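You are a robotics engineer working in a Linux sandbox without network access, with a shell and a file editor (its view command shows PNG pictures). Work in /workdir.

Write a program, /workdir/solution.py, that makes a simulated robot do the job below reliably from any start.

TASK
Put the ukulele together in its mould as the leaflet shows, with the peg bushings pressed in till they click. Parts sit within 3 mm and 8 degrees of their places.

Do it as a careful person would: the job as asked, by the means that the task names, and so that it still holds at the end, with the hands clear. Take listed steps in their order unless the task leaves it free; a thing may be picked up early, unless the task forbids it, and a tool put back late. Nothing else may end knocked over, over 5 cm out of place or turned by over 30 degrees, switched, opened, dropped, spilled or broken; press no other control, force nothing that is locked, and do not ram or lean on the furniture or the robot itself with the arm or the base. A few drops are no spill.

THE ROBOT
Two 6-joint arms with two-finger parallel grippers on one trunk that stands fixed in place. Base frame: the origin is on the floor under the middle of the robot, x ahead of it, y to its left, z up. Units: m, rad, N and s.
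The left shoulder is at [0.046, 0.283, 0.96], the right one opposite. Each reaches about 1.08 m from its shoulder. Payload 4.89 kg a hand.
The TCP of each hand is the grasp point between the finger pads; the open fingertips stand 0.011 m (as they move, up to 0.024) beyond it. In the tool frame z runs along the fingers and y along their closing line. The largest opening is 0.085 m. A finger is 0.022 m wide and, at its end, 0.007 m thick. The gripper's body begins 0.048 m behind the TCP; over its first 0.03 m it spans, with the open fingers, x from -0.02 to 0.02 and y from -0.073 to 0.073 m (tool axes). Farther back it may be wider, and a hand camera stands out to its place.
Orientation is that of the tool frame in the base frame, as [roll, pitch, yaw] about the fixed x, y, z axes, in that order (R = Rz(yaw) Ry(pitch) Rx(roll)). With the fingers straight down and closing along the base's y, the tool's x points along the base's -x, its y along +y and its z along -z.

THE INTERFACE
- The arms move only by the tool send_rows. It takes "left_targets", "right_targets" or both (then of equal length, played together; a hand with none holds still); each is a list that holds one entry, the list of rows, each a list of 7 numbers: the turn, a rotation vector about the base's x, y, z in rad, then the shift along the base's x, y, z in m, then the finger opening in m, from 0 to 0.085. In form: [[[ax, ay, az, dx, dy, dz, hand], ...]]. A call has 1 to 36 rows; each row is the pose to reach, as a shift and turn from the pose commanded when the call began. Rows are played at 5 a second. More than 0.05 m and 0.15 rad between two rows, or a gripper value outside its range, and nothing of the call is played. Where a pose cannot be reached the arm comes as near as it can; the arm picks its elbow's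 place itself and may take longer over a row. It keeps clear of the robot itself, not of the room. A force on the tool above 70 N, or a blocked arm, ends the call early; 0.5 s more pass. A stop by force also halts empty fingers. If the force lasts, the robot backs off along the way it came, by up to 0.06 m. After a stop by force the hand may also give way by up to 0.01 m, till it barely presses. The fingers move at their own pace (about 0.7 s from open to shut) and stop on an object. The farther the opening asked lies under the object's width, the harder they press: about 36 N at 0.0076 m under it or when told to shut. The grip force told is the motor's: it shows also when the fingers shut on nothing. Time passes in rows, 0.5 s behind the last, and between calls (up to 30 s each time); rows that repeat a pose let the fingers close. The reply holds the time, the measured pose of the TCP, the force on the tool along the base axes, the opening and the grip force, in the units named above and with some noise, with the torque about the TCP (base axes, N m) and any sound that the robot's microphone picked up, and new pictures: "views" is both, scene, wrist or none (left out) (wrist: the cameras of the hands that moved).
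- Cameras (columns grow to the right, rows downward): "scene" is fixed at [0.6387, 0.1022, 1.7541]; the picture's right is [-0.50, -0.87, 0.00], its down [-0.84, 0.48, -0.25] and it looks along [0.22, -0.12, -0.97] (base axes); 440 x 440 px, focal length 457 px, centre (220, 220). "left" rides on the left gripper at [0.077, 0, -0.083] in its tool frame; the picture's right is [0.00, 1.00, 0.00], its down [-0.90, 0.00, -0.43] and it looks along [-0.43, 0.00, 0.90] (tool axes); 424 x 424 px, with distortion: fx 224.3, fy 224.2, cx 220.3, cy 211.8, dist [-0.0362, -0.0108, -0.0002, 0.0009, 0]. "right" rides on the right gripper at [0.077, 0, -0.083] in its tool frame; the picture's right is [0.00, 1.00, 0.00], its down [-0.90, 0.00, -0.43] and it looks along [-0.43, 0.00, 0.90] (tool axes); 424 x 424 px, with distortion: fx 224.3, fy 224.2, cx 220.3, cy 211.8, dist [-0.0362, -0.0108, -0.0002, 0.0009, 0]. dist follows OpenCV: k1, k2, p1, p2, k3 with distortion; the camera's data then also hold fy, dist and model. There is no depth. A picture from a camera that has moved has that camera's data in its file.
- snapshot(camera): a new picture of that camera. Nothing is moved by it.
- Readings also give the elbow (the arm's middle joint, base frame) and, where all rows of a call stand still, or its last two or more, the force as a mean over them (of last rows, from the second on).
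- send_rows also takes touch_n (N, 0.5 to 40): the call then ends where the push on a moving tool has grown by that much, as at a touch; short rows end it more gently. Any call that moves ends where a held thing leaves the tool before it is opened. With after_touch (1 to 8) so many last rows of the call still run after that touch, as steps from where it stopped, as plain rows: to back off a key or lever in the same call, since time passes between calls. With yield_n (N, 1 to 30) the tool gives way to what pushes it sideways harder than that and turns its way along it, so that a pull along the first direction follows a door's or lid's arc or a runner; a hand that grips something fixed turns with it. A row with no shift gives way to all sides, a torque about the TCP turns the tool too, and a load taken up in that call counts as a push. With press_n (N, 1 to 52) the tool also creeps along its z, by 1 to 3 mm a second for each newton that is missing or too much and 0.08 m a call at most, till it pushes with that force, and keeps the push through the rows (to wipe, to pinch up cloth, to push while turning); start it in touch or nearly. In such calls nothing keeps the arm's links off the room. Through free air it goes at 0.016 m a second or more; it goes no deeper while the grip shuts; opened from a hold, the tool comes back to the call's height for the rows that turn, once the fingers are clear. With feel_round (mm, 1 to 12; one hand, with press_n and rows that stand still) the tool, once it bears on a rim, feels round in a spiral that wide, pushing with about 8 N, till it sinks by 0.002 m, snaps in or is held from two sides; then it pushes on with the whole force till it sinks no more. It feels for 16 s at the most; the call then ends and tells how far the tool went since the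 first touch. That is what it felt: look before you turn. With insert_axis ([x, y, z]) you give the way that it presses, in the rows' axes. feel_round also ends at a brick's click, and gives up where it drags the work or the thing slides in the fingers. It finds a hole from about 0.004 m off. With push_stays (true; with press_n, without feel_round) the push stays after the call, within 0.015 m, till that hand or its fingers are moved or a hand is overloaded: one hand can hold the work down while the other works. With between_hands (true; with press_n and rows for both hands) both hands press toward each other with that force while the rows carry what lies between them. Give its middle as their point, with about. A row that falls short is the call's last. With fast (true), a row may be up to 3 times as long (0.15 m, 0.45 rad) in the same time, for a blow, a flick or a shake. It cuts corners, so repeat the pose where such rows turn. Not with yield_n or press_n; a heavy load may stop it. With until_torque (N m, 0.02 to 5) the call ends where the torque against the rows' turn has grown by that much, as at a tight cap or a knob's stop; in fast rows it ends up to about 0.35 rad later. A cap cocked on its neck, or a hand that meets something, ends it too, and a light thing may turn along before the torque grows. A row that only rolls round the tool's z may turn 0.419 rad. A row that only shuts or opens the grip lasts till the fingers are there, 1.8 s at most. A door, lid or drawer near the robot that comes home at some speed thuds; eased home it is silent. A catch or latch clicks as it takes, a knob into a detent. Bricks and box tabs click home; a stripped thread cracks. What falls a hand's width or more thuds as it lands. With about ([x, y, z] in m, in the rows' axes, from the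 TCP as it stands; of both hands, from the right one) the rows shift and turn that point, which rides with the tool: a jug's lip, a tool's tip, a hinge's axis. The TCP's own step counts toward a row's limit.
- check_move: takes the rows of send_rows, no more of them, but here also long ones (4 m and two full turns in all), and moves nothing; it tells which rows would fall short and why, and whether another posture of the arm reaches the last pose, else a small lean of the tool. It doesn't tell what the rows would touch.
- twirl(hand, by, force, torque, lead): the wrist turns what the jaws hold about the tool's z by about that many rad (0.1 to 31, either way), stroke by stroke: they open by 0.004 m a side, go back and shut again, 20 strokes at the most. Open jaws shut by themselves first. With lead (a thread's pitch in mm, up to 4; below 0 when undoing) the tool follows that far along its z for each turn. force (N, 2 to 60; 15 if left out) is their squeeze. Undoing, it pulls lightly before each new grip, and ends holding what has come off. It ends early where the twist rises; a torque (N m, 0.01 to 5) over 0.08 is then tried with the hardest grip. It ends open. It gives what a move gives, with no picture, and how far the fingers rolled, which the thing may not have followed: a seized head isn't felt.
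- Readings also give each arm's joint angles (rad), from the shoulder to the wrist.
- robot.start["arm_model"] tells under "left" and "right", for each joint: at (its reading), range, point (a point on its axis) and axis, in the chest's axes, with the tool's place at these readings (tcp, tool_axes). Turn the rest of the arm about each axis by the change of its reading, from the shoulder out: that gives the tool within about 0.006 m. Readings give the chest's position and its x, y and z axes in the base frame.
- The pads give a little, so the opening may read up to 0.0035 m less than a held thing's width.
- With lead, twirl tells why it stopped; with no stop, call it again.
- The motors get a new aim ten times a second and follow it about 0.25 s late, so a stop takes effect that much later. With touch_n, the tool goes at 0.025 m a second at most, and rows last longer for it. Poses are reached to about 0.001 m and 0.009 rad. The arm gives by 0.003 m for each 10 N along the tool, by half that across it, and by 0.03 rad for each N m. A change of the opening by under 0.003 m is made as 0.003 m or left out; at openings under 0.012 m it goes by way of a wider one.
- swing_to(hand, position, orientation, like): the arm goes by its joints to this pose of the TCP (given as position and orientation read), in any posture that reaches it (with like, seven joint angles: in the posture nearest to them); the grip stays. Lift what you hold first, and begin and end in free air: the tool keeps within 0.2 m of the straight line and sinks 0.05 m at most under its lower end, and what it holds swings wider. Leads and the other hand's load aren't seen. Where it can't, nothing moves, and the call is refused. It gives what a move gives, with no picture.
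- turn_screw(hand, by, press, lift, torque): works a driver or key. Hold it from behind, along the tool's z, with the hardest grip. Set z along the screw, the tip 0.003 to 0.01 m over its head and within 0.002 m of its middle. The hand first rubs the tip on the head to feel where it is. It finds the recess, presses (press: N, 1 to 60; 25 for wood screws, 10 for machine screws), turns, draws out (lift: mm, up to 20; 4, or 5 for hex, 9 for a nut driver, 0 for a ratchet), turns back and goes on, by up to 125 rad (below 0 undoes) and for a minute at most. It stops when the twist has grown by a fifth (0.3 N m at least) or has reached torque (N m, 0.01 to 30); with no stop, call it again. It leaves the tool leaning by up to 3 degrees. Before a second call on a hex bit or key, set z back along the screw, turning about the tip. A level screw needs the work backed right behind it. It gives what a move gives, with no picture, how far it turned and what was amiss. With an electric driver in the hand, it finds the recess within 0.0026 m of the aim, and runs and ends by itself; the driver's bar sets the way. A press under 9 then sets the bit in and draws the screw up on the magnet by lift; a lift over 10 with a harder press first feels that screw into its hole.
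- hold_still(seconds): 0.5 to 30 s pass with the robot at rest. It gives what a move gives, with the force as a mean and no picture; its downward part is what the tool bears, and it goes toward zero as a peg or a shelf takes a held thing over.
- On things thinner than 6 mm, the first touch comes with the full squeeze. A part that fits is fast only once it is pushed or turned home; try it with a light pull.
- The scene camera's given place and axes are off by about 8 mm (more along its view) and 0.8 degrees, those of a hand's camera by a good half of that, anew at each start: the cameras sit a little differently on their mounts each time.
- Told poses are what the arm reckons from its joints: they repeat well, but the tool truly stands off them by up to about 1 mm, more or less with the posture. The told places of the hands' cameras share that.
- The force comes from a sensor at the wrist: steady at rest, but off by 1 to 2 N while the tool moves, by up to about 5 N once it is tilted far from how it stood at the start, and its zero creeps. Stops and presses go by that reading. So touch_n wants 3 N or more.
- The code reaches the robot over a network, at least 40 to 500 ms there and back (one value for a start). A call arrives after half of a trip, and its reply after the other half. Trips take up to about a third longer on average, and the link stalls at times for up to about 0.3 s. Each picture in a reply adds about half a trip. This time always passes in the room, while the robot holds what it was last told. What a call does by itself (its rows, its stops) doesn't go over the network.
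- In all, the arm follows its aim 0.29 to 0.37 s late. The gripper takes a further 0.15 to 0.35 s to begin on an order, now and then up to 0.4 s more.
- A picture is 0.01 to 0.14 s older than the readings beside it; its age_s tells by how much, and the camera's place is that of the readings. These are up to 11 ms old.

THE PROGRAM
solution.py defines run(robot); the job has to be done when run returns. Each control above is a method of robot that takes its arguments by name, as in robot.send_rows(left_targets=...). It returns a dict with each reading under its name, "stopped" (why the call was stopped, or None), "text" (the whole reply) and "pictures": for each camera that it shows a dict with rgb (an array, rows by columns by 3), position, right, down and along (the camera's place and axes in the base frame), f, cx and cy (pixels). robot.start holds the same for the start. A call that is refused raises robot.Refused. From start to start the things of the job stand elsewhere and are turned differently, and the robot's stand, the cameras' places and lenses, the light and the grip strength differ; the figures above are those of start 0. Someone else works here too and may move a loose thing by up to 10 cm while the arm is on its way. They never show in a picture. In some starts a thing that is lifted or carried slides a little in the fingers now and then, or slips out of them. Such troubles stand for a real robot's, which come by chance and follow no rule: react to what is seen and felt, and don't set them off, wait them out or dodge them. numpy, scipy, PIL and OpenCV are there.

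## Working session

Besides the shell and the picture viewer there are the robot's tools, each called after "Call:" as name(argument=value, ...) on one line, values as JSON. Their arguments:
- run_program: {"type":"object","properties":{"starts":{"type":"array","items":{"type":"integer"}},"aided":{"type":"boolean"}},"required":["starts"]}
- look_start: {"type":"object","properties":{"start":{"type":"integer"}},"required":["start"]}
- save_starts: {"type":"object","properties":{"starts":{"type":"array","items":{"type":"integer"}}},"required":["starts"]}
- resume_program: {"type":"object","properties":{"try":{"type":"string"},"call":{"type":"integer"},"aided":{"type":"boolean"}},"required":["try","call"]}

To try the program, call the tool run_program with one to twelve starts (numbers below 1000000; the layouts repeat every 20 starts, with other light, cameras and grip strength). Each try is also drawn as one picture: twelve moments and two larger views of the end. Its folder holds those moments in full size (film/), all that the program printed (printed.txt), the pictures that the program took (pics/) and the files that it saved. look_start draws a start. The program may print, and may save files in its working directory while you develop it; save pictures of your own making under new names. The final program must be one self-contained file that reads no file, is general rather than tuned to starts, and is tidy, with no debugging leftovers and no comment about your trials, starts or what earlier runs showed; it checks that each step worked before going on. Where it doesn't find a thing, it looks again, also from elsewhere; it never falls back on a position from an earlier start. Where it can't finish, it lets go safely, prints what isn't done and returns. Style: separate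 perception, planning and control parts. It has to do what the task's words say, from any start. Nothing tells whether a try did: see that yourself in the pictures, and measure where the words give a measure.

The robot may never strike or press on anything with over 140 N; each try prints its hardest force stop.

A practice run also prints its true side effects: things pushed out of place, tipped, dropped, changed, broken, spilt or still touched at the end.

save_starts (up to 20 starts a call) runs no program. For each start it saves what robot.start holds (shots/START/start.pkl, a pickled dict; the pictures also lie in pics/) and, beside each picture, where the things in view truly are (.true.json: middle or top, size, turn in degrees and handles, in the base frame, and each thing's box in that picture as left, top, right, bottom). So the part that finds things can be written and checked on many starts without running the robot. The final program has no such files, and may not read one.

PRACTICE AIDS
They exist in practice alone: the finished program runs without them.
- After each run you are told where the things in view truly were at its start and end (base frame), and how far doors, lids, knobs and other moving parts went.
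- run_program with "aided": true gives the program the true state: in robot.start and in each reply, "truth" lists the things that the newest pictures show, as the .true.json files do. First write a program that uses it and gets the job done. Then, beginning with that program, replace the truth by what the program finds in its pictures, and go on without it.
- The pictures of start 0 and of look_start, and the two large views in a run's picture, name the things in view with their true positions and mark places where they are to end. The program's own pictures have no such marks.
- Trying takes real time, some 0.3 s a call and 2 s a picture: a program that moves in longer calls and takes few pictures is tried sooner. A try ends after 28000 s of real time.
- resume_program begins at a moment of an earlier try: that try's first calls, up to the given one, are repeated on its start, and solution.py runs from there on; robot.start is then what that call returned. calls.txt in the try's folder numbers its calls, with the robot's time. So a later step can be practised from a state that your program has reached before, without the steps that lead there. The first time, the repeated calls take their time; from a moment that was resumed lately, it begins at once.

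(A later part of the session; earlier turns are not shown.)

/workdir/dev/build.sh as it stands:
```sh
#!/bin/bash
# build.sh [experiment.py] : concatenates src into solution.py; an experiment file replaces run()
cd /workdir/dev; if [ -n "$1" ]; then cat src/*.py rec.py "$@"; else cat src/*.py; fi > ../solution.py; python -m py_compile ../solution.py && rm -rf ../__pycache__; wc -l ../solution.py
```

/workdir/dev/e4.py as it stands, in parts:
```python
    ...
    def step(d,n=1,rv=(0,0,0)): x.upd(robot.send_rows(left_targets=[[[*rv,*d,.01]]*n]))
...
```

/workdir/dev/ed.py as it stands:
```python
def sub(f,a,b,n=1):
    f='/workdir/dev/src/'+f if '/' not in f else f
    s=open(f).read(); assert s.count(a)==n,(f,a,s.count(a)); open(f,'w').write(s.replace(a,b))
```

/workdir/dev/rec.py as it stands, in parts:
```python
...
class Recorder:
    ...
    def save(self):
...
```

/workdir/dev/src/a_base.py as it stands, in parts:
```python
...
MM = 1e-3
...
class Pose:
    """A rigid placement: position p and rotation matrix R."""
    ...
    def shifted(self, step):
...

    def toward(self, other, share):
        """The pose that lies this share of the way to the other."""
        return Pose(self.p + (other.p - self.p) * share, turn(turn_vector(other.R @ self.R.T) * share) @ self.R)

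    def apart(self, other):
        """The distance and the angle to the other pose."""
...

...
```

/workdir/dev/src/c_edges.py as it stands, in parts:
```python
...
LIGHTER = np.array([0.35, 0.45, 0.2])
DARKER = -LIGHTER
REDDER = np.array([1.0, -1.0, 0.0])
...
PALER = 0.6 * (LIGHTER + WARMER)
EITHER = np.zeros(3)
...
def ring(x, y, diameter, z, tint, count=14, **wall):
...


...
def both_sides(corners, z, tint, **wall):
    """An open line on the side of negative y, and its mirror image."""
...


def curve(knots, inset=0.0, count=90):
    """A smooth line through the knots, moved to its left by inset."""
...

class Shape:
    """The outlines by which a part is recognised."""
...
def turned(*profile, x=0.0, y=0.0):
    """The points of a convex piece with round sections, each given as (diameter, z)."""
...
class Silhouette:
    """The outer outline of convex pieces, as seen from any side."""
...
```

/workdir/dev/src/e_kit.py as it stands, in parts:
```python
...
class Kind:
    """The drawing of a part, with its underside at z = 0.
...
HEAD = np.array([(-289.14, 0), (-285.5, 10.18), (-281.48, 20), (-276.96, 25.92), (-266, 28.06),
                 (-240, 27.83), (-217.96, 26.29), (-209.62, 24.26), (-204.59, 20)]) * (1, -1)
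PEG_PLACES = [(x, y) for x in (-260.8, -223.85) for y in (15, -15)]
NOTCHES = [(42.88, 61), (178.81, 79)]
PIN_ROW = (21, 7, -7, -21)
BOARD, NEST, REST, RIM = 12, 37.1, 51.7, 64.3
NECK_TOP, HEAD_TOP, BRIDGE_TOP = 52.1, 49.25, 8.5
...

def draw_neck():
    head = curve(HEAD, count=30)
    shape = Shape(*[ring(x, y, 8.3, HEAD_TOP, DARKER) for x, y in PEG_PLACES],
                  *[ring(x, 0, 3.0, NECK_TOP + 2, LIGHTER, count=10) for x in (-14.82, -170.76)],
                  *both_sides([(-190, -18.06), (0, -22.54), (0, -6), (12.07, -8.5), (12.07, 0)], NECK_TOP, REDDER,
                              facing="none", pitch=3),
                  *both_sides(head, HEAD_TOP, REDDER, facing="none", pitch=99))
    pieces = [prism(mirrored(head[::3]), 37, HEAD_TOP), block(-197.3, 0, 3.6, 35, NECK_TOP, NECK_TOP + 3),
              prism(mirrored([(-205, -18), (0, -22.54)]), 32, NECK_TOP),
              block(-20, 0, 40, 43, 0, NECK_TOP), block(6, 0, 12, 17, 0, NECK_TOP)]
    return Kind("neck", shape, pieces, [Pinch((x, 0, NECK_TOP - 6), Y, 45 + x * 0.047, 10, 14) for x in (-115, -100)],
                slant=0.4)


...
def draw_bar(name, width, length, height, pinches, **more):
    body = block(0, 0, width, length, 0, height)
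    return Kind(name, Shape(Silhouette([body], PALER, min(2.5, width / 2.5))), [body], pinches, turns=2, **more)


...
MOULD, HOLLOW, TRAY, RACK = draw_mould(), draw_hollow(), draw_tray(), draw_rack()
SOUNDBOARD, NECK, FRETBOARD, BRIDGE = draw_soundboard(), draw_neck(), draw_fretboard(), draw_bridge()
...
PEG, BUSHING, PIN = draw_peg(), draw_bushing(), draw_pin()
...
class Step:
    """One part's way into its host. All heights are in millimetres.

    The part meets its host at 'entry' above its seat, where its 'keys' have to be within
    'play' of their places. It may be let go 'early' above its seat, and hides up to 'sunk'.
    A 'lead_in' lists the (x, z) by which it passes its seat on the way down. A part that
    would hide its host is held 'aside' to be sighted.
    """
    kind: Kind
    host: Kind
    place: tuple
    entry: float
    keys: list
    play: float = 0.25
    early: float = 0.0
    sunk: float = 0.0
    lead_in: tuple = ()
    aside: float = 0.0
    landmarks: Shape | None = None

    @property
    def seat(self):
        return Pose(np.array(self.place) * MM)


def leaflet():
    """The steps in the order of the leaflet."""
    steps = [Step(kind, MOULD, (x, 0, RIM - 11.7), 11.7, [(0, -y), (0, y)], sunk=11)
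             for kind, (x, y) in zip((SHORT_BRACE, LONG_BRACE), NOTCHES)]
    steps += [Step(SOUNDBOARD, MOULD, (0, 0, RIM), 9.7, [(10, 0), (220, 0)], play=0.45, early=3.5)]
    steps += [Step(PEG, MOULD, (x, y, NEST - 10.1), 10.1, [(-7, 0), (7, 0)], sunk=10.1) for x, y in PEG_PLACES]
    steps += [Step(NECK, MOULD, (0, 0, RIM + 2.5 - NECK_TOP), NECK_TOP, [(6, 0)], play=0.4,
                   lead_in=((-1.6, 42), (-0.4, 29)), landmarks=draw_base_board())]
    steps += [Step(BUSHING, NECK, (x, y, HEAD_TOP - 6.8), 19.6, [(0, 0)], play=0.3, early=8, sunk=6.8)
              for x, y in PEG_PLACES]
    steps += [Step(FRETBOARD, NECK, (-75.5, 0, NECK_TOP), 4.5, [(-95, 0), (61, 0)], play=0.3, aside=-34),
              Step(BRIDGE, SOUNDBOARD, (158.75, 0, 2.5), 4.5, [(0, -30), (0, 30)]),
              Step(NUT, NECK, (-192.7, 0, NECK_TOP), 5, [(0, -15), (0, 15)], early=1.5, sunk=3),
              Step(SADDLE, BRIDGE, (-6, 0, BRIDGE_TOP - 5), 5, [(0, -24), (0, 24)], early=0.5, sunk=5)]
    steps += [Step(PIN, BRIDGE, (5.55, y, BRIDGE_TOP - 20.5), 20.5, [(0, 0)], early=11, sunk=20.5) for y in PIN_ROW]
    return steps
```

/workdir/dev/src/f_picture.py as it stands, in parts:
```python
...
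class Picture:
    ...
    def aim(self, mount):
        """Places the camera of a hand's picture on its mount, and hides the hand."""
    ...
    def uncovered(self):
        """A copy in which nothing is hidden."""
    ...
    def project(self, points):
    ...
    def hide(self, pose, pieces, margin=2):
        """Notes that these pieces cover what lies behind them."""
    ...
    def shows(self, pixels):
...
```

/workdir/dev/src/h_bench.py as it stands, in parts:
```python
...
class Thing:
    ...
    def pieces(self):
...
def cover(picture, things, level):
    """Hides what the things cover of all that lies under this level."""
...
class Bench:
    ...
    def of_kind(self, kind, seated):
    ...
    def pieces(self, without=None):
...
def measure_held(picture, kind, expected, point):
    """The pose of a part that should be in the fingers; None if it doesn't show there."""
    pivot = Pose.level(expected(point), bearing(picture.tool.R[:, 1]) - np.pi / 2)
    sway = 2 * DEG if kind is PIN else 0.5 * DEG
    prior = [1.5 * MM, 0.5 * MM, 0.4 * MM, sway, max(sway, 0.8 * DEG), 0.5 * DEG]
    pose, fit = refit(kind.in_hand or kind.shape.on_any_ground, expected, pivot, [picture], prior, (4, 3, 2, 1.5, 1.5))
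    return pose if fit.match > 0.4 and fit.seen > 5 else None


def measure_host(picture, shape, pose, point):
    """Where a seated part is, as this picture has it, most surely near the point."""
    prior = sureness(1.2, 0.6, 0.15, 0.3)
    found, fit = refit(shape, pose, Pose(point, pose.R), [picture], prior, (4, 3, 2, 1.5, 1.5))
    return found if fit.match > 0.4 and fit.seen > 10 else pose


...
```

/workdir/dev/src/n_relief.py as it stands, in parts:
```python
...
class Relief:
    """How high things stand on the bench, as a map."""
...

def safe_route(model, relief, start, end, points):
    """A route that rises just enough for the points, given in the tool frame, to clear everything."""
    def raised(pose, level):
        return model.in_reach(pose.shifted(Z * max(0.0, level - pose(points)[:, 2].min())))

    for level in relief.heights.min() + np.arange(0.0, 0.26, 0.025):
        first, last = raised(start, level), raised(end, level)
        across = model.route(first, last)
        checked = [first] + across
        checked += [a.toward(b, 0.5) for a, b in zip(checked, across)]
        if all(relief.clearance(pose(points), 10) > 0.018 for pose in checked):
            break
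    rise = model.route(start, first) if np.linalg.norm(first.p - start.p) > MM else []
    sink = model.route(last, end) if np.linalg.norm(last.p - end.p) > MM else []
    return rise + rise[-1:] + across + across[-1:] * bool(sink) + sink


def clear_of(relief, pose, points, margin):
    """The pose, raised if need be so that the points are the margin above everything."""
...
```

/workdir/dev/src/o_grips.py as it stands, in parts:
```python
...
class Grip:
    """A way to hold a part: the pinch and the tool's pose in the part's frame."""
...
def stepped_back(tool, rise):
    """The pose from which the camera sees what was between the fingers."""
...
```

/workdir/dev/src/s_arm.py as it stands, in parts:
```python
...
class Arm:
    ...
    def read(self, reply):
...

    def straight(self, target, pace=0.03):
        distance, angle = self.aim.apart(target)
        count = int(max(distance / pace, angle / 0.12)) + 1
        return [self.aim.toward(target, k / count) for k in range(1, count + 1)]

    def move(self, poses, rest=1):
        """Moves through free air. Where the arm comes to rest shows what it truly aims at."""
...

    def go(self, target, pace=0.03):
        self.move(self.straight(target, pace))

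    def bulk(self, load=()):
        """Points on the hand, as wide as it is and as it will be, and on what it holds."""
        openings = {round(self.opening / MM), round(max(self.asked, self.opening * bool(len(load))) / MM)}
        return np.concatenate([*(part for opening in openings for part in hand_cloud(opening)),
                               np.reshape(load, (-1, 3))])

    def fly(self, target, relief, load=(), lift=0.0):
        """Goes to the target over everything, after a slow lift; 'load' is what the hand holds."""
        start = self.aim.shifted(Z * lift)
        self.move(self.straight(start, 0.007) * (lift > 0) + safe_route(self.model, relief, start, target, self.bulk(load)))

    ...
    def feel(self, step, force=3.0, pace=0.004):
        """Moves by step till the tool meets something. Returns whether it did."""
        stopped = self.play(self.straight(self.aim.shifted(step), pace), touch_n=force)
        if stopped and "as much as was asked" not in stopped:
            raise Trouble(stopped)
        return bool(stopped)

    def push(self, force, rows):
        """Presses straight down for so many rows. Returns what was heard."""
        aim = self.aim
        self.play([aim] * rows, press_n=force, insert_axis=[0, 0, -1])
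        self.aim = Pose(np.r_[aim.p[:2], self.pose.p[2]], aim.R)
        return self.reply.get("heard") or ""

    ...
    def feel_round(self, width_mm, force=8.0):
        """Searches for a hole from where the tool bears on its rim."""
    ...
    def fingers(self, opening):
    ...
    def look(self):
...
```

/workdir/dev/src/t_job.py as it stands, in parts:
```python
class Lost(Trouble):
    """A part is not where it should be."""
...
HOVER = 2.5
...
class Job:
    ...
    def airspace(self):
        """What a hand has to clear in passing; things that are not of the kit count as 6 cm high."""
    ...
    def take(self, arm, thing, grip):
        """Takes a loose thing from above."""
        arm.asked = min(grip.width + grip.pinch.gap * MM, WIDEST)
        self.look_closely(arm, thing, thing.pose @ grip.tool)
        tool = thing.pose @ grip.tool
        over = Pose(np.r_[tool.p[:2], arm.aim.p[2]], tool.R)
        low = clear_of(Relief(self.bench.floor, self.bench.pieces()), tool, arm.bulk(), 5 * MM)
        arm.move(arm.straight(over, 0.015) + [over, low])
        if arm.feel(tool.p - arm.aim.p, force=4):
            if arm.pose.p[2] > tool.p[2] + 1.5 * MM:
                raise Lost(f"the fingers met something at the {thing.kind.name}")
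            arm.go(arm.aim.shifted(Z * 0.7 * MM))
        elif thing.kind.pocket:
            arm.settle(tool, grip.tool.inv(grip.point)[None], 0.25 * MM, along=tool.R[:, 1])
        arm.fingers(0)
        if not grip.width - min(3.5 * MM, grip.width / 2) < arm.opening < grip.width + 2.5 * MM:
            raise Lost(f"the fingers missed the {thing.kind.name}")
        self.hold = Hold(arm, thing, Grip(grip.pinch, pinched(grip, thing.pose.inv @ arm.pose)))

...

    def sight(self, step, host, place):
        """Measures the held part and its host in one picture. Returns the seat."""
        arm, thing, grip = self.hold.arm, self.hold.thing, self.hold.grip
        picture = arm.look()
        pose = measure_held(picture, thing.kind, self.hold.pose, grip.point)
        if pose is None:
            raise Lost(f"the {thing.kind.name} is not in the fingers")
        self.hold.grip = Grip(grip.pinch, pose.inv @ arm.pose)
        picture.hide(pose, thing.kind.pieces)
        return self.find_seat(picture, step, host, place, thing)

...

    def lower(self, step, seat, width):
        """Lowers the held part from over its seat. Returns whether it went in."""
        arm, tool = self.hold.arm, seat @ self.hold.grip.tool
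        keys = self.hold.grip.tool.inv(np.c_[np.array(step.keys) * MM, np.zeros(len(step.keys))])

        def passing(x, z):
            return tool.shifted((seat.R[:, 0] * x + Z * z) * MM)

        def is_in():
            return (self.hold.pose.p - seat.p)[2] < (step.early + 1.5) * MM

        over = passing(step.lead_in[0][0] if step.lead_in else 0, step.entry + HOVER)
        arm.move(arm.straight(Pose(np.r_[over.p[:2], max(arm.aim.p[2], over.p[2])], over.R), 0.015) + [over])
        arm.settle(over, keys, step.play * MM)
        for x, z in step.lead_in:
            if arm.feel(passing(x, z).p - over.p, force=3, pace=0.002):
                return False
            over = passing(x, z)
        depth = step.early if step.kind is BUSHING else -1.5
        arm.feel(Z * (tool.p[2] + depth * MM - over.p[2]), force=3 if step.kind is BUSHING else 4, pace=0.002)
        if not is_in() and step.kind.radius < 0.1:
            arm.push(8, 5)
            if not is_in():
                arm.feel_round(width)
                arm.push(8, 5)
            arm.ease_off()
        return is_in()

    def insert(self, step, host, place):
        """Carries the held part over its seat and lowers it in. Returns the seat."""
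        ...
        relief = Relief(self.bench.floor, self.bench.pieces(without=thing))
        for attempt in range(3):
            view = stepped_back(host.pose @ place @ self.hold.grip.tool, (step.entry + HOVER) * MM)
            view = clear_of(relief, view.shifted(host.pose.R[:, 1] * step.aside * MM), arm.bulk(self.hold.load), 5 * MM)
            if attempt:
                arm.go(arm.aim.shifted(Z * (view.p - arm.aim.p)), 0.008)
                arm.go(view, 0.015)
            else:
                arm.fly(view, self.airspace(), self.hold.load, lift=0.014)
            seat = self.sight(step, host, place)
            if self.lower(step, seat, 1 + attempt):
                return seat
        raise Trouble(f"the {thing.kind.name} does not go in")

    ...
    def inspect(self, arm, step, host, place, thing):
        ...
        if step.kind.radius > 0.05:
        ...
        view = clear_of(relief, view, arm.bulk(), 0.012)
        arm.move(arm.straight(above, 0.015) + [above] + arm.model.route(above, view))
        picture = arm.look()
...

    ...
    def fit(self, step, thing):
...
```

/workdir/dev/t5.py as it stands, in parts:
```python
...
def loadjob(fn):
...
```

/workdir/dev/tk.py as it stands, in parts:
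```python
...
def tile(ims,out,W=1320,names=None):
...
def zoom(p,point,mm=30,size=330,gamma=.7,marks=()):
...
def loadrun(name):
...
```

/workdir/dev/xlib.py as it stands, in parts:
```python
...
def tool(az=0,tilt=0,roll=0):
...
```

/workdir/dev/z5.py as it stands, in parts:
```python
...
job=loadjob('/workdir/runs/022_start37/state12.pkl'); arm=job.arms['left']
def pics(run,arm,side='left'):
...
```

View /workdir/v/a.png

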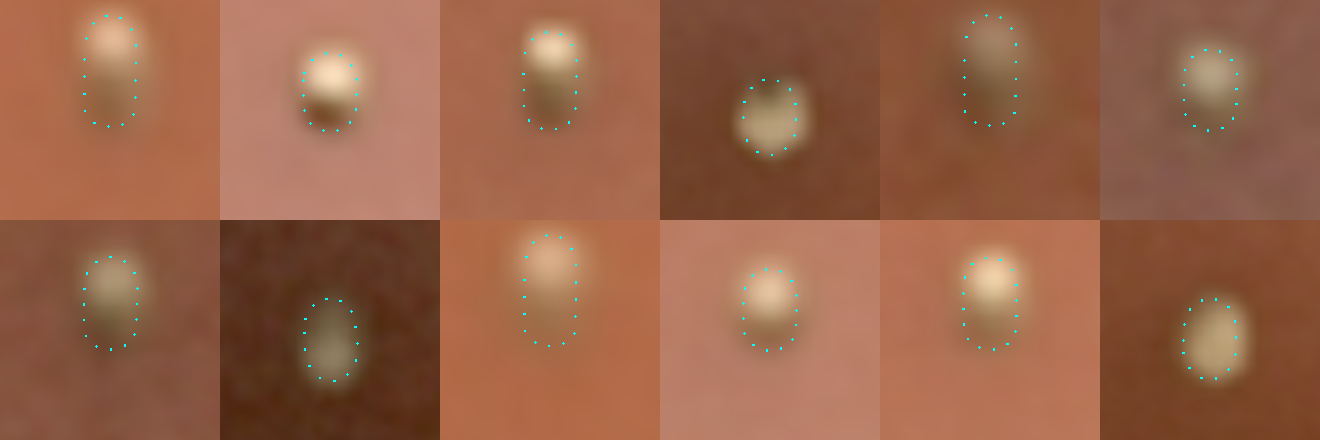

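```bash
cd /workdir/dev; cat > /tmp/p.py <<'E'
import sys; sys.path.insert(0,'/workdir/dev')
from ed import sub
sub('e_kit.py','''def draw_neck():
    head = curve(HEAD, count=30)
    shape = Shape(*[ring(x, y, 8.3, HEAD_TOP, DARKER) for x, y in PEG_PLACES],
                  *[ring(x, 0, 3.0, NECK_TOP + 2, LIGHTER, count=10) for x in (-14.82, -170.76)],
''','''def dowel(x, y, foot):
    """A round-topped locating pin."""
    sections = [(3 * np.cos(angle), foot + 3.2 + 1.5 * np.sin(angle)) for angle in (0, 0.4, 0.8, 1.2, 1.5)]
    return Silhouette([turned((3, foot), *sections, x=x, y=y)], -REDDER, 0.8)


def draw_neck_top():
    """What the fretboard is lined up with."""
    return Shape(*[dowel(x, 0, NECK_TOP) for x in NECK_DOWELS],
                 *both_sides([(-190, -18.08), (-5, -22.4)], NECK_TOP, REDDER, facing="none", pitch=8))


def draw_neck():
    head = curve(HEAD, count=30)
    shape = Shape(*[ring(x, y, 8.3, HEAD_TOP, DARKER) for x, y in PEG_PLACES],
                  *[dowel(x, 0, NECK_TOP) for x in NECK_DOWELS],
''')
sub('e_kit.py','''PIN_ROW =''','''NECK_DOWELS = (-170.62, -14.66)
PIN_ROW =''')
sub('e_kit.py','''on the way down. A part that
    would hide its host is held 'aside' to be sighted.
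''','''on the way down, 'views' the
    (x, y) from which it is sighted, and 'nudge' is the force (N) that helps it over a rim.
''')
sub('e_kit.py','''    aside: float = 0.0
''','''    views: tuple = ((0, 0),)
    nudge: float = 8.0
''')
sub('e_kit.py','''(-75.5, 0, NECK_TOP), 4.5, [(-95, 0), (61, 0)], play=0.3, aside=-34),''','''(-75.33, 0, NECK_TOP), 4.7, [(-95, 0), (61, 0)], play=0.3,
                   views=((-110, -36), (0, -36)), landmarks=draw_neck_top()),''')
sub('e_kit.py','''lead_in=((-1.6, 42), (-0.4, 29)), landmarks''','''lead_in=((-1.6, 42), (-0.4, 29)), nudge=0, landmarks''')
sub('h_bench.py','''def measure_host(picture, shape, pose, point):
    """Where a seated part is, as this picture has it, most surely near the point."""''','''def measure_host(pictures, shape, pose, point):
    """Where a seated part is, as these pictures have it, most surely near the point."""''')
sub('h_bench.py','''Pose(point, pose.R), [picture], prior''','''Pose(point, pose.R), pictures, prior''')
s=open('src/t_job.py').read()
a=s.index('    def sight('); b=s.index('    def lower(')
s=s[:a]+'''    def sight(self):
        """Measures how the part sits in the fingers. Returns the picture, with the part hidden."""
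        arm, kind, grip = self.hold.arm, self.hold.thing.kind, self.hold.grip
        picture = arm.look()
        pose = measure_held(picture, kind, self.hold.pose, grip.point)
        if pose is None:
            raise Lost(f"the {kind.name} is not in the fingers")
        self.hold.grip = Grip(grip.pinch, pose.inv @ arm.pose)
        picture.hide(pose, kind.pieces)
        return picture

    def find_seat(self, pictures, step, host, place, thing):
        """The pose that a part should take, as these pictures have it; 'place' is that pose in its host."""
        point = host.pose(place.p)
        for picture in pictures:
            cover(picture, [other for other in self.bench.things if other not in (host, thing)], point[2] + step.sunk * MM)
        shape = step.landmarks or (host.kind.shape if host.kind is MOULD else host.kind.shape.on_any_ground)
        return measure_host(pictures, shape, host.pose, point) @ place

'''+s[b:]
a=s.index('        for attempt in range(3):\n            view ='); b=s.index('            if self.lower(')
s=s[:a]+'''        for attempt in range(3):
            pictures = []
            for x, y in step.views:
                view = stepped_back(host.pose @ place @ self.hold.grip.tool, (step.entry + HOVER) * MM)
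                view = clear_of(relief, view.shifted(host.pose.R @ (x, y, 0) * MM), arm.bulk(self.hold.load), 5 * MM)
                if attempt or pictures:
                    arm.sidle(view, relief, self.hold.load)
                else:
                    arm.fly(view, self.airspace(), self.hold.load, lift=0.014)
                pictures.append(self.sight())
            seat = self.find_seat(pictures, step, host, place, thing)
'''+s[b:]
s=s.replace('self.find_seat(picture, step','self.find_seat([picture], step')
s=s.replace('''        if not is_in() and step.kind.radius < 0.1:
            arm.push(8, 5)
            if not is_in():
                arm.feel_round(width)
                arm.push(8, 5)
''','''        if not is_in() and step.nudge:
            arm.push(step.nudge, 8)
            if not is_in():
                arm.feel_round(width)
                arm.push(step.nudge, 5)
''')
s=s.replace('''        arm.move(arm.straight(Pose(np.r_[over.p[:2], max(arm.aim.p[2], over.p[2])], over.R), 0.015) + [over])
''','''        arm.sidle(over)
''').replace('arm.sidle(view, relief, self.hold.load)','arm.sidle(view)')
open('src/t_job.py','w').write(s)
sub('s_arm.py','''    def straight(self, target, pace=0.03):
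        distance, angle = self.aim.apart(target)
        count = int(max(distance / pace, angle / 0.12)) + 1
        return [self.aim.toward(target, k / count) for k in range(1, count + 1)]

''','')
sub('s_arm.py','''    def go(self, target, pace=0.03):
        self.move(self.straight(target, pace))
''','''    def go(self, target, pace=0.03):
        self.move(straight(self.aim, target, pace))

    def sidle(self, target):
        """Goes to a pose near by: up, across and down."""
        level = max(self.aim.p[2], target.p[2])
        first, last = self.aim.at_height(level), target.at_height(level)
        rise = straight(self.aim, first, 0.008) + [first] if level > self.aim.p[2] + MM else []
        sink = [last] + straight(last, target, 0.012) if level > target.p[2] + 3 * MM else [target]
        self.move(rise + straight(first, last, 0.02) + sink)
''')
sub('s_arm.py','self.straight(start, 0.007)','straight(self.aim, start, 0.007)')
sub('s_arm.py','self.straight(self.aim.shifted(step), pace)','straight(self.aim, self.aim.shifted(step), pace)')
sub('s_arm.py','Pose(np.r_[aim.p[:2], self.pose.p[2]], aim.R)','aim.at_height(self.pose.p[2])')
sub('a_base.py','''    def toward(''','''    def at_height(self, z):
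        return Pose(np.r_[self.p[:2], z], self.R)

    def toward(''')
sub('n_relief.py','''def safe_route(''','''def straight(start, end, pace):
    """Poses along a straight line, at most a pace apart."""
    distance, angle = start.apart(end)
    count = int(max(distance / pace, angle / 0.12)) + 1
    return [start.toward(end, k / count) for k in range(1, count + 1)]


def safe_route(''')
sub('t_job.py','''        over = Pose(np.r_[tool.p[:2], arm.aim.p[2]], tool.R)
        low = clear_of(Relief(self.bench.floor, self.bench.pieces()), tool, arm.bulk(), 5 * MM)
        arm.move(arm.straight(over, 0.015) + [over, low])
''','''        arm.sidle(clear_of(Relief(self.bench.floor, self.bench.pieces()), tool, arm.bulk(), 5 * MM))
''')
sub('t_job.py','arm.straight(above, 0.015)','straight(arm.aim, above, 0.015)')
E
python /tmp/p.py; ./build.sh x3.py
```

```text
1821 ../solution.py
```

Call:
resume_program(try="021_start37", call=221)

```text
start 37: the program ran to its end; ended at 531 s after 40 calls; force stops 0; side effects: uke nut is still touched; picture: runs/023_start37/film.png
truly, at the start (base frame, m): short brace middle [1.001, 0.086, 0.746], turned 0.0 degrees; long brace middle [1.061, 0.094, 0.754], turned -5.0 degrees; soundboard middle [0.757, 0.241, 0.756], turned -90.0 degrees; ukulele neck middle [0.885, 0.194, 0.768], turned -90.0 degrees; fretboard middle [0.701, -0.131, 0.754], turned -90.0 degrees; bridge middle [0.692, 0.047, 0.744], turned -16.0 degrees; tuning peg middle [0.813, 0.055, 0.769], turned -90.0 degrees; bridge pin middle [0.777, 0.06, 0.759], turned -90.0 degrees; tuning peg middle [0.813, 0.013, 0.769], turned -90.0 degrees; bridge pin middle [0.777, 0.026, 0.759], turned -90.0 degrees; tuning peg middle [0.813,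 -0.029, 0.769], turned -90.0 degrees; bridge pin middle [0.777, -0.008, 0.759], turned -90.0 degrees; tuning peg middle [0.813, -0.071, 0.769], turned -90.0 degrees; bridge pin middle [0.777, -0.042, 0.759], turned -90.0 degrees; string nut middle [0.777, -0.115, 0.756], turned 0.0 degrees; saddle middle [0.777, -0.2, 0.756], turned 0.0 degrees
truly, at the end (base frame, m): short brace middle [1.001, 0.086, 0.746], turned 0.0 degrees; long brace middle [1.061, 0.094, 0.754], turned -5.0 degrees; soundboard middle [0.96, -0.125, 0.808], turned -90.0 degrees; ukulele neck middle [0.96, 0.135, 0.783], turned -90.0 degrees; fretboard middle [0.96, 0.072, 0.809], turned -90.0 degrees; bridge middle [0.96, -0.163, 0.811], turned -90.0 degrees; tuning peg middle [0.975, 0.219, 0.791], turned -90.0 degrees; tuning peg middle [0.976, 0.257, 0.791], turned -90.0 degrees; tuning peg middle [0.945, 0.219, 0.791], turned -89.0 degrees; tuning peg middle [0.946, 0.257, 0.791], turned -90.0 degrees; string nut middle [0.938, 0.188, 0.822], turned 90.0 degrees; saddle middle [0.777, -0.2, 0.756], turned 0.0 degrees; peg bushing middle [0.976, 0.257, 0.802], turned -99.0 degrees; peg bushing middle [0.946, 0.257, 0.802], turned -69.0 degrees; peg bushing middle [0.976, 0.22, 0.808], turned -18.0 degrees; peg bushing middle [0.813, -0.231, 0.759], turned -90.0 degrees
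the nut is not in the fingers
TROUBLE 14 the nut is not in the fingers
```

```bash
cd /workdir; cat runs/023*/trace.txt | cut -c1-150
```

```text
STEP 12 fretboard call 221 t 0
   relocate [ 0.21 -0.28 -0.21 -0.08  1.58 -0.05] sd [0.07 0.03 0.13 1.71 1.13 0.47] m0.95 n369
   feel 4 asked -0.0 went [0.  0.  0.1] False F [-0.1  0.7 -1.5] w 0.0528
   fingers 0.0 40.4 F [-0.3  0.3 -1.9]
   measure_held [ 0.44 -0.05  0.22  0.78 -0.44  7.26] sd [0.07 0.04 0.2  6.29 1.91 0.62] m0.97 n138
   measure_held [-0.01  0.    0.18 -0.6  -2.79 -0.09] sd [0.07 0.04 0.2  6.21 1.85 0.61] m0.99 n137
   measure_host [-1.26  0.12 -0.62  0.08  1.15 -1.55] sd [0.26 0.14 0.35 2.58 2.24 1.29] m0.79 n85
   settle 0 [ 0.18 -0.05 -0.07  0.15 -0.05 -0.31]
   feel 4 asked -8.7 went [-0.2  0.  -6.2] True F [-0.3  0.9 -0.8] w 0.0404
   lower True [ 0.05 -0.04  0.78]
   fingers 46.4 46.4 F [-0.2  0.7 -1.6]
   measure_seated [ 0.9  -0.37  0.42 -0.1   4.2  -1.56] sd [0.1  0.04 0.17 4.74 1.72 0.63] m0.93 n190
   measure_host [0. 0. 0. 0. 0. 0.] sd [1.2  1.2  0.6  2.62 2.62 5.24] m0.00 n0
STEP 13 bridge call 237 t 466.6
   relocate [-0.07 -0.28 -0.18  0.04 -0.02  0.48] sd [0.04 0.06 0.25 1.74 1.74 2.11] m0.98 n165
   feel 4 asked -11.5 went [ -0.1  -0.2 -11.8] False F [ 2.6  0.4 -0.2] w 0.0328
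   fingers 0.0 24.0 F [ 2.7  0.3 -0.3]
   measure_held [-1.18  0.01 -0.78 -0.66 19.79 -2.75] sd [0.09 0.05 0.29 8.41 8.84 2.11] m0.88 n130
   measure_host [-0.5   0.14  0.    0.84 -0.12 -1.39] sd [0.09 0.09 0.1  1.66 1.16 0.96] m0.96 n161
   settle 0 [-0.21  0.11 -0.76 -0.21  0.02 -0.74]
   feel 4 asked -8.5 went [ 0.2  0.1 -5.3] True F [3.3 1.1 1.1] w 0.024
   lower True [-0.17  0.02  0.95]
   fingers 30.0 30.0 F [3.6 1.1 0.3]
   measure_seated [-0.93 -0.18 -0.26 -1.13 -0.03  0.82] sd [0.04 0.06 0.26 5.   5.21 2.21] m0.96 n165
   measure_host [-1.03  0.02  0.1   0.7   0.09 -1.6 ] sd [0.09 0.09 0.09 1.84 1.1  0.87] m0.97 n161
STEP 14 nut call 252 t 504.7
   relocate [-0.32 -0.15 -0.02  0.   -0.   -2.51] sd [0.05 0.16 0.4  1.75 1.75 4.78] m1.00 n42
   feel 4 asked -9.3 went [ 0.1 -0.9 -8.9] False F [-0.5 -0.1 -1.4] w 0.0132
   settle 0 [ 0.19 -0.26  0.21]
   fingers 0.0 4.8 F [-0.9  0.  -1.4]
   measure_held [ 0.43  0.   -0.02  0.   -0.3   0.02] sd [ 0.27  0.5   0.39  8.73 13.94  8.73] m1.00 n2
TROUBLE the nut is not in the fingers
```

```bash
cd /workdir/dev; cat > z7.py <<'E'
from z5 import *
j=loadjob('/workdir/runs/016_start37/state07.pkl'); print([t.middle*1e3 for t in j.bench.things if t.kind is BUSHING])
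for run in ('020_start37','021_start37'):
    start,log=loadrun(run)
    for m,kw,r in log:
        if m=='send_rows' and kw.get('left_targets',[[[1]*7]])[0][0][6]==0 and len(kw['left_targets'][0])==2 and r['left_position'][0]<.85: print(run,r['t'],r['left_position'],r['left_gripper_width'])
neck=job.bench.of_kind(NECK,True)[0].pose
ims=[]
for run in ('020_start37','021_start37','023_start37'):
    for p in pics(run,arm):
        pt=neck(np.array([-242,0,NECK_TOP])*MM)
        if p.uncovered().shows(p.project(pt[None]))[0] and np.linalg.norm(p.camera.p-pt)<.2: ims.append(zoom(p,pt,36,size=330))
tile(ims,'a')
E
python z7.py; grep -o '"peg bushing", "centre": [^]]*' ../shots/17/pics/*.true.json
```

```text
[array([ 813.52, -103.82,  759.17]), array([ 821.96, -158.52,  759.24]), array([ 809.26, -201.17,  759.13]), array([ 812.92, -231.65,  759.16])]
020_start37 270.8 [0.8128, -0.1029, 0.7852] 0.0128
020_start37 312.8 [0.8177, -0.1559, 0.7864] 0.0124
021_start37 352.9 [0.809, -0.1991, 0.7862] 0.0128
021_start37 412.2 [0.8125, -0.2303, 0.7866] 0.0124
021_start37 451.0 [0.7004, -0.1058, 0.7775] 0.0404
../shots/17/pics/000_left.true.json:"peg bushing", "centre": [0.813, -0.104, 0.759
../shots/17/pics/000_left.true.json:"peg bushing", "centre": [0.822, -0.158, 0.759
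../shots/17/pics/000_right.true.json:"peg bushing", "centre": [0.813, -0.104, 0.759
../shots/17/pics/000_right.true.json:"peg bushing", "centre": [0.822, -0.158, 0.759
../shots/17/pics/000_scene.true.json:"peg bushing", "centre": [0.813, -0.104, 0.759
../shots/17/pics/000_scene.true.json:"peg bushing", "centre": [0.822, -0.158, 0.759
```

View /workdir/v/a.png

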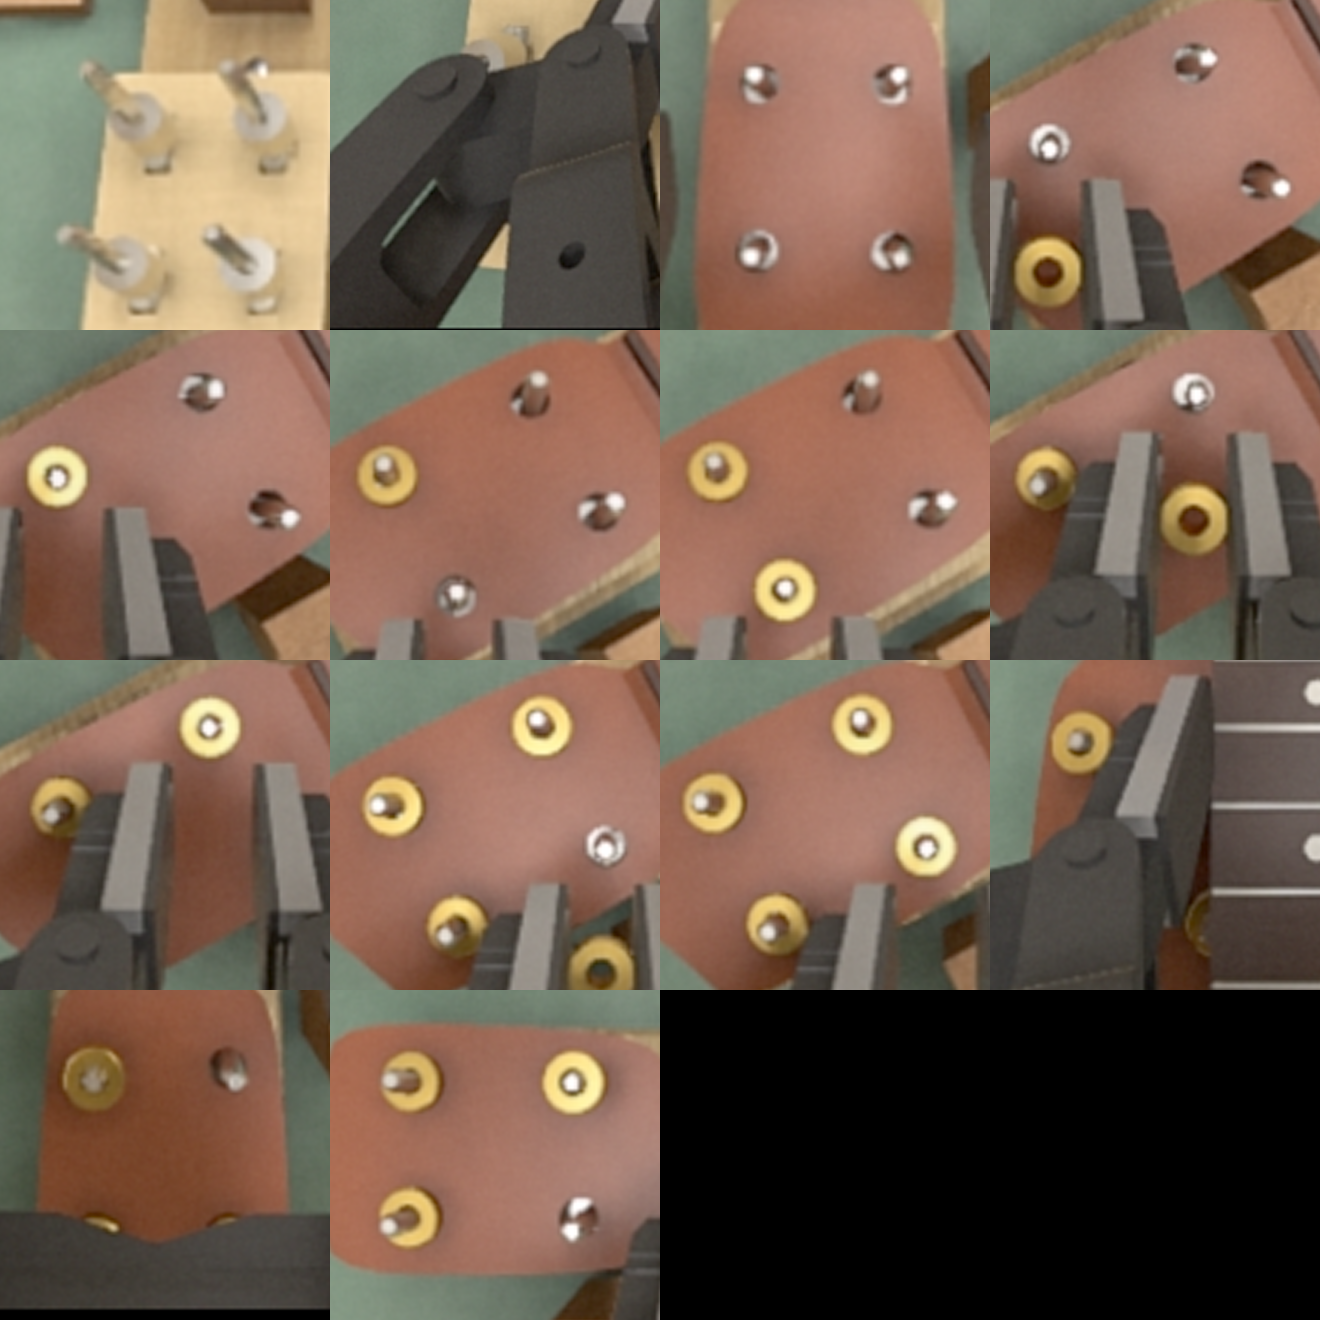

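```bash
cd /workdir; ls runs/023_start37/pics | grep png; python - <<'E'
from PIL import Image
import glob
f=sorted(glob.glob('/workdir/runs/023_start37/pics/*.png'))[-5:]
M=Image.new('RGB',(1700,848))
M.paste(Image.open(f[-1]).resize((848,848),Image.BICUBIC),(0,0))
for k,n in enumerate(f[:4]): M.paste(Image.open(n),(850+424*(k%2),424*(k//2)))
M.save('v/a.png')
E
```

```text
264_left.png
266_left.png
268_left.png
273_left.png
275_left.png
281_left.png
285_right.png
292_right.png
297_right.png
301_left.png
307_left.png
```

View /workdir/v/a.png

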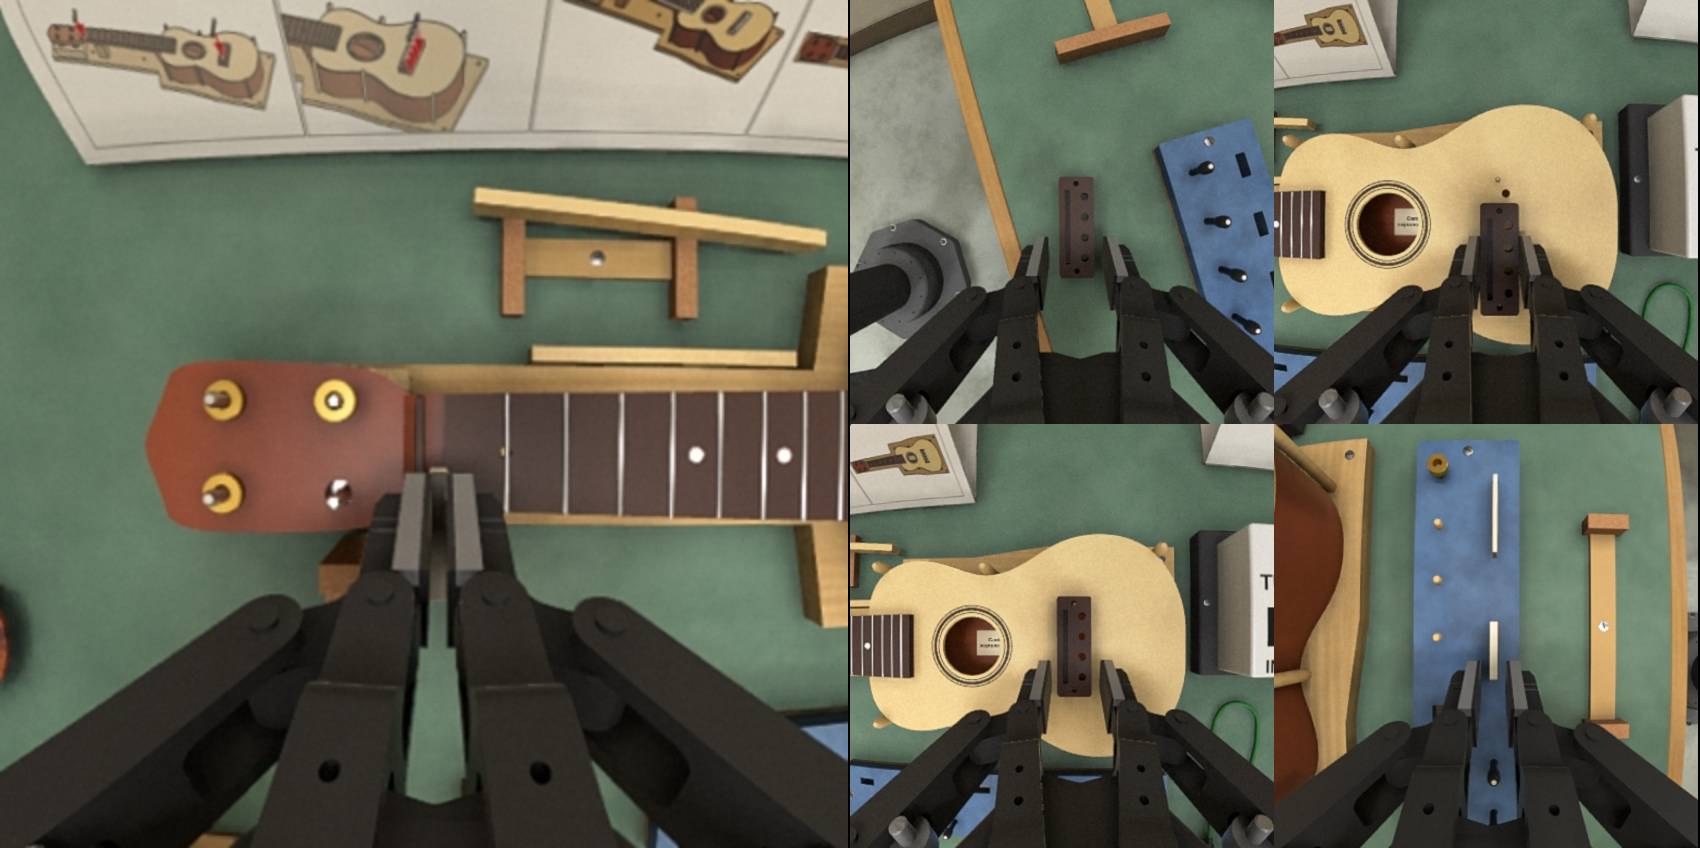

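```bash
cd /workdir/dev; cat > /tmp/p.py <<'E'
import sys; sys.path.insert(0,'/workdir/dev')
from ed import sub
sub('e_kit.py','''    return Kind(name, Shape(Silhouette([body], PALER, min(2.5, width / 2.5))), [body], pinches, turns=2, **more)''',
'''    return Kind(name, Shape(Silhouette([body], PALER, min(2.5, width / 2.5))), [body], pinches, turns=2,
                in_hand=Shape(Silhouette([body], EITHER, width / 8)), **more)''')
sub('h_bench.py','''    return pose if fit.match > 0.4 and fit.seen > 5 else None


def measure_host''','''    return pose if fit.match > 0.4 and fit.seen > 2 else None


def measure_host''')
E
python /tmp/p.py; sed -i "1s#.*#STATE = '/workdir/runs/023_start37/state14.pkl'; FIRST = 14; LAST = 20#" x3.py; ./build.sh x3.py
```

```text
1822 ../solution.py
```

Call:
resume_program(try="023_start37", call=252)

```text
start 37: the program ran to its end; ended at 735 s after 114 calls; force stops 0; side effects: none; picture: runs/024_start37/film.png
truly, at the start (base frame, m): short brace middle [1.001, 0.086, 0.746], turned 0.0 degrees; long brace middle [1.061, 0.094, 0.754], turned -5.0 degrees; soundboard middle [0.757, 0.241, 0.756], turned -90.0 degrees; ukulele neck middle [0.885, 0.194, 0.768], turned -90.0 degrees; fretboard middle [0.701, -0.131, 0.754], turned -90.0 degrees; bridge middle [0.692, 0.047, 0.744], turned -16.0 degrees; tuning peg middle [0.813, 0.055, 0.769], turned -90.0 degrees; bridge pin middle [0.777, 0.06, 0.759], turned -90.0 degrees; tuning peg middle [0.813, 0.013, 0.769], turned -90.0 degrees; bridge pin middle [0.777, 0.026, 0.759], turned -90.0 degrees; tuning peg middle [0.813, -0.029, 0.769], turned -90.0 degrees; bridge pin middle [0.777, -0.008, 0.759], turned -90.0 degrees; tuning peg middle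 [0.813, -0.071, 0.769], turned -90.0 degrees; bridge pin middle [0.777, -0.042, 0.759], turned -90.0 degrees; string nut middle [0.777, -0.115, 0.756], turned 0.0 degrees; saddle middle [0.777, -0.2, 0.756], turned 0.0 degrees
truly, at the end (base frame, m): short brace middle [1.001, 0.086, 0.746], turned 0.0 degrees; long brace middle [1.061, 0.094, 0.754], turned -5.0 degrees; soundboard middle [0.961, -0.124, 0.808], turned -89.0 degrees; ukulele neck middle [0.961, 0.134, 0.783], turned -90.0 degrees; fretboard middle [0.96, 0.071, 0.809], turned -90.0 degrees; bridge middle [0.961, -0.162, 0.811], turned -89.0 degrees; tuning peg middle [0.975, 0.219, 0.791], turned -90.0 degrees; bridge pin middle [0.968, -0.167, 0.808], turned -121.0 degrees; tuning peg middle [0.976, 0.257, 0.791], turned -90.0 degrees; bridge pin middle [0.94, -0.168, 0.808], turned -116.0 degrees; tuning peg middle [0.945, 0.219, 0.791], turned -89.0 degrees; bridge pin middle [0.954, -0.167, 0.808], turned -109.0 degrees; tuning peg middle [0.946, 0.257, 0.791], turned -90.0 degrees; bridge pin middle [0.982, -0.167, 0.808], turned -105.0 degrees; string nut middle [0.962, 0.189, 0.811], turned 89.0 degrees; saddle middle [0.961, -0.155, 0.816], turned 91.0 degrees
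the bridge pin is not in its place
TROUBLE 18 the bridge pin is not in its place
```

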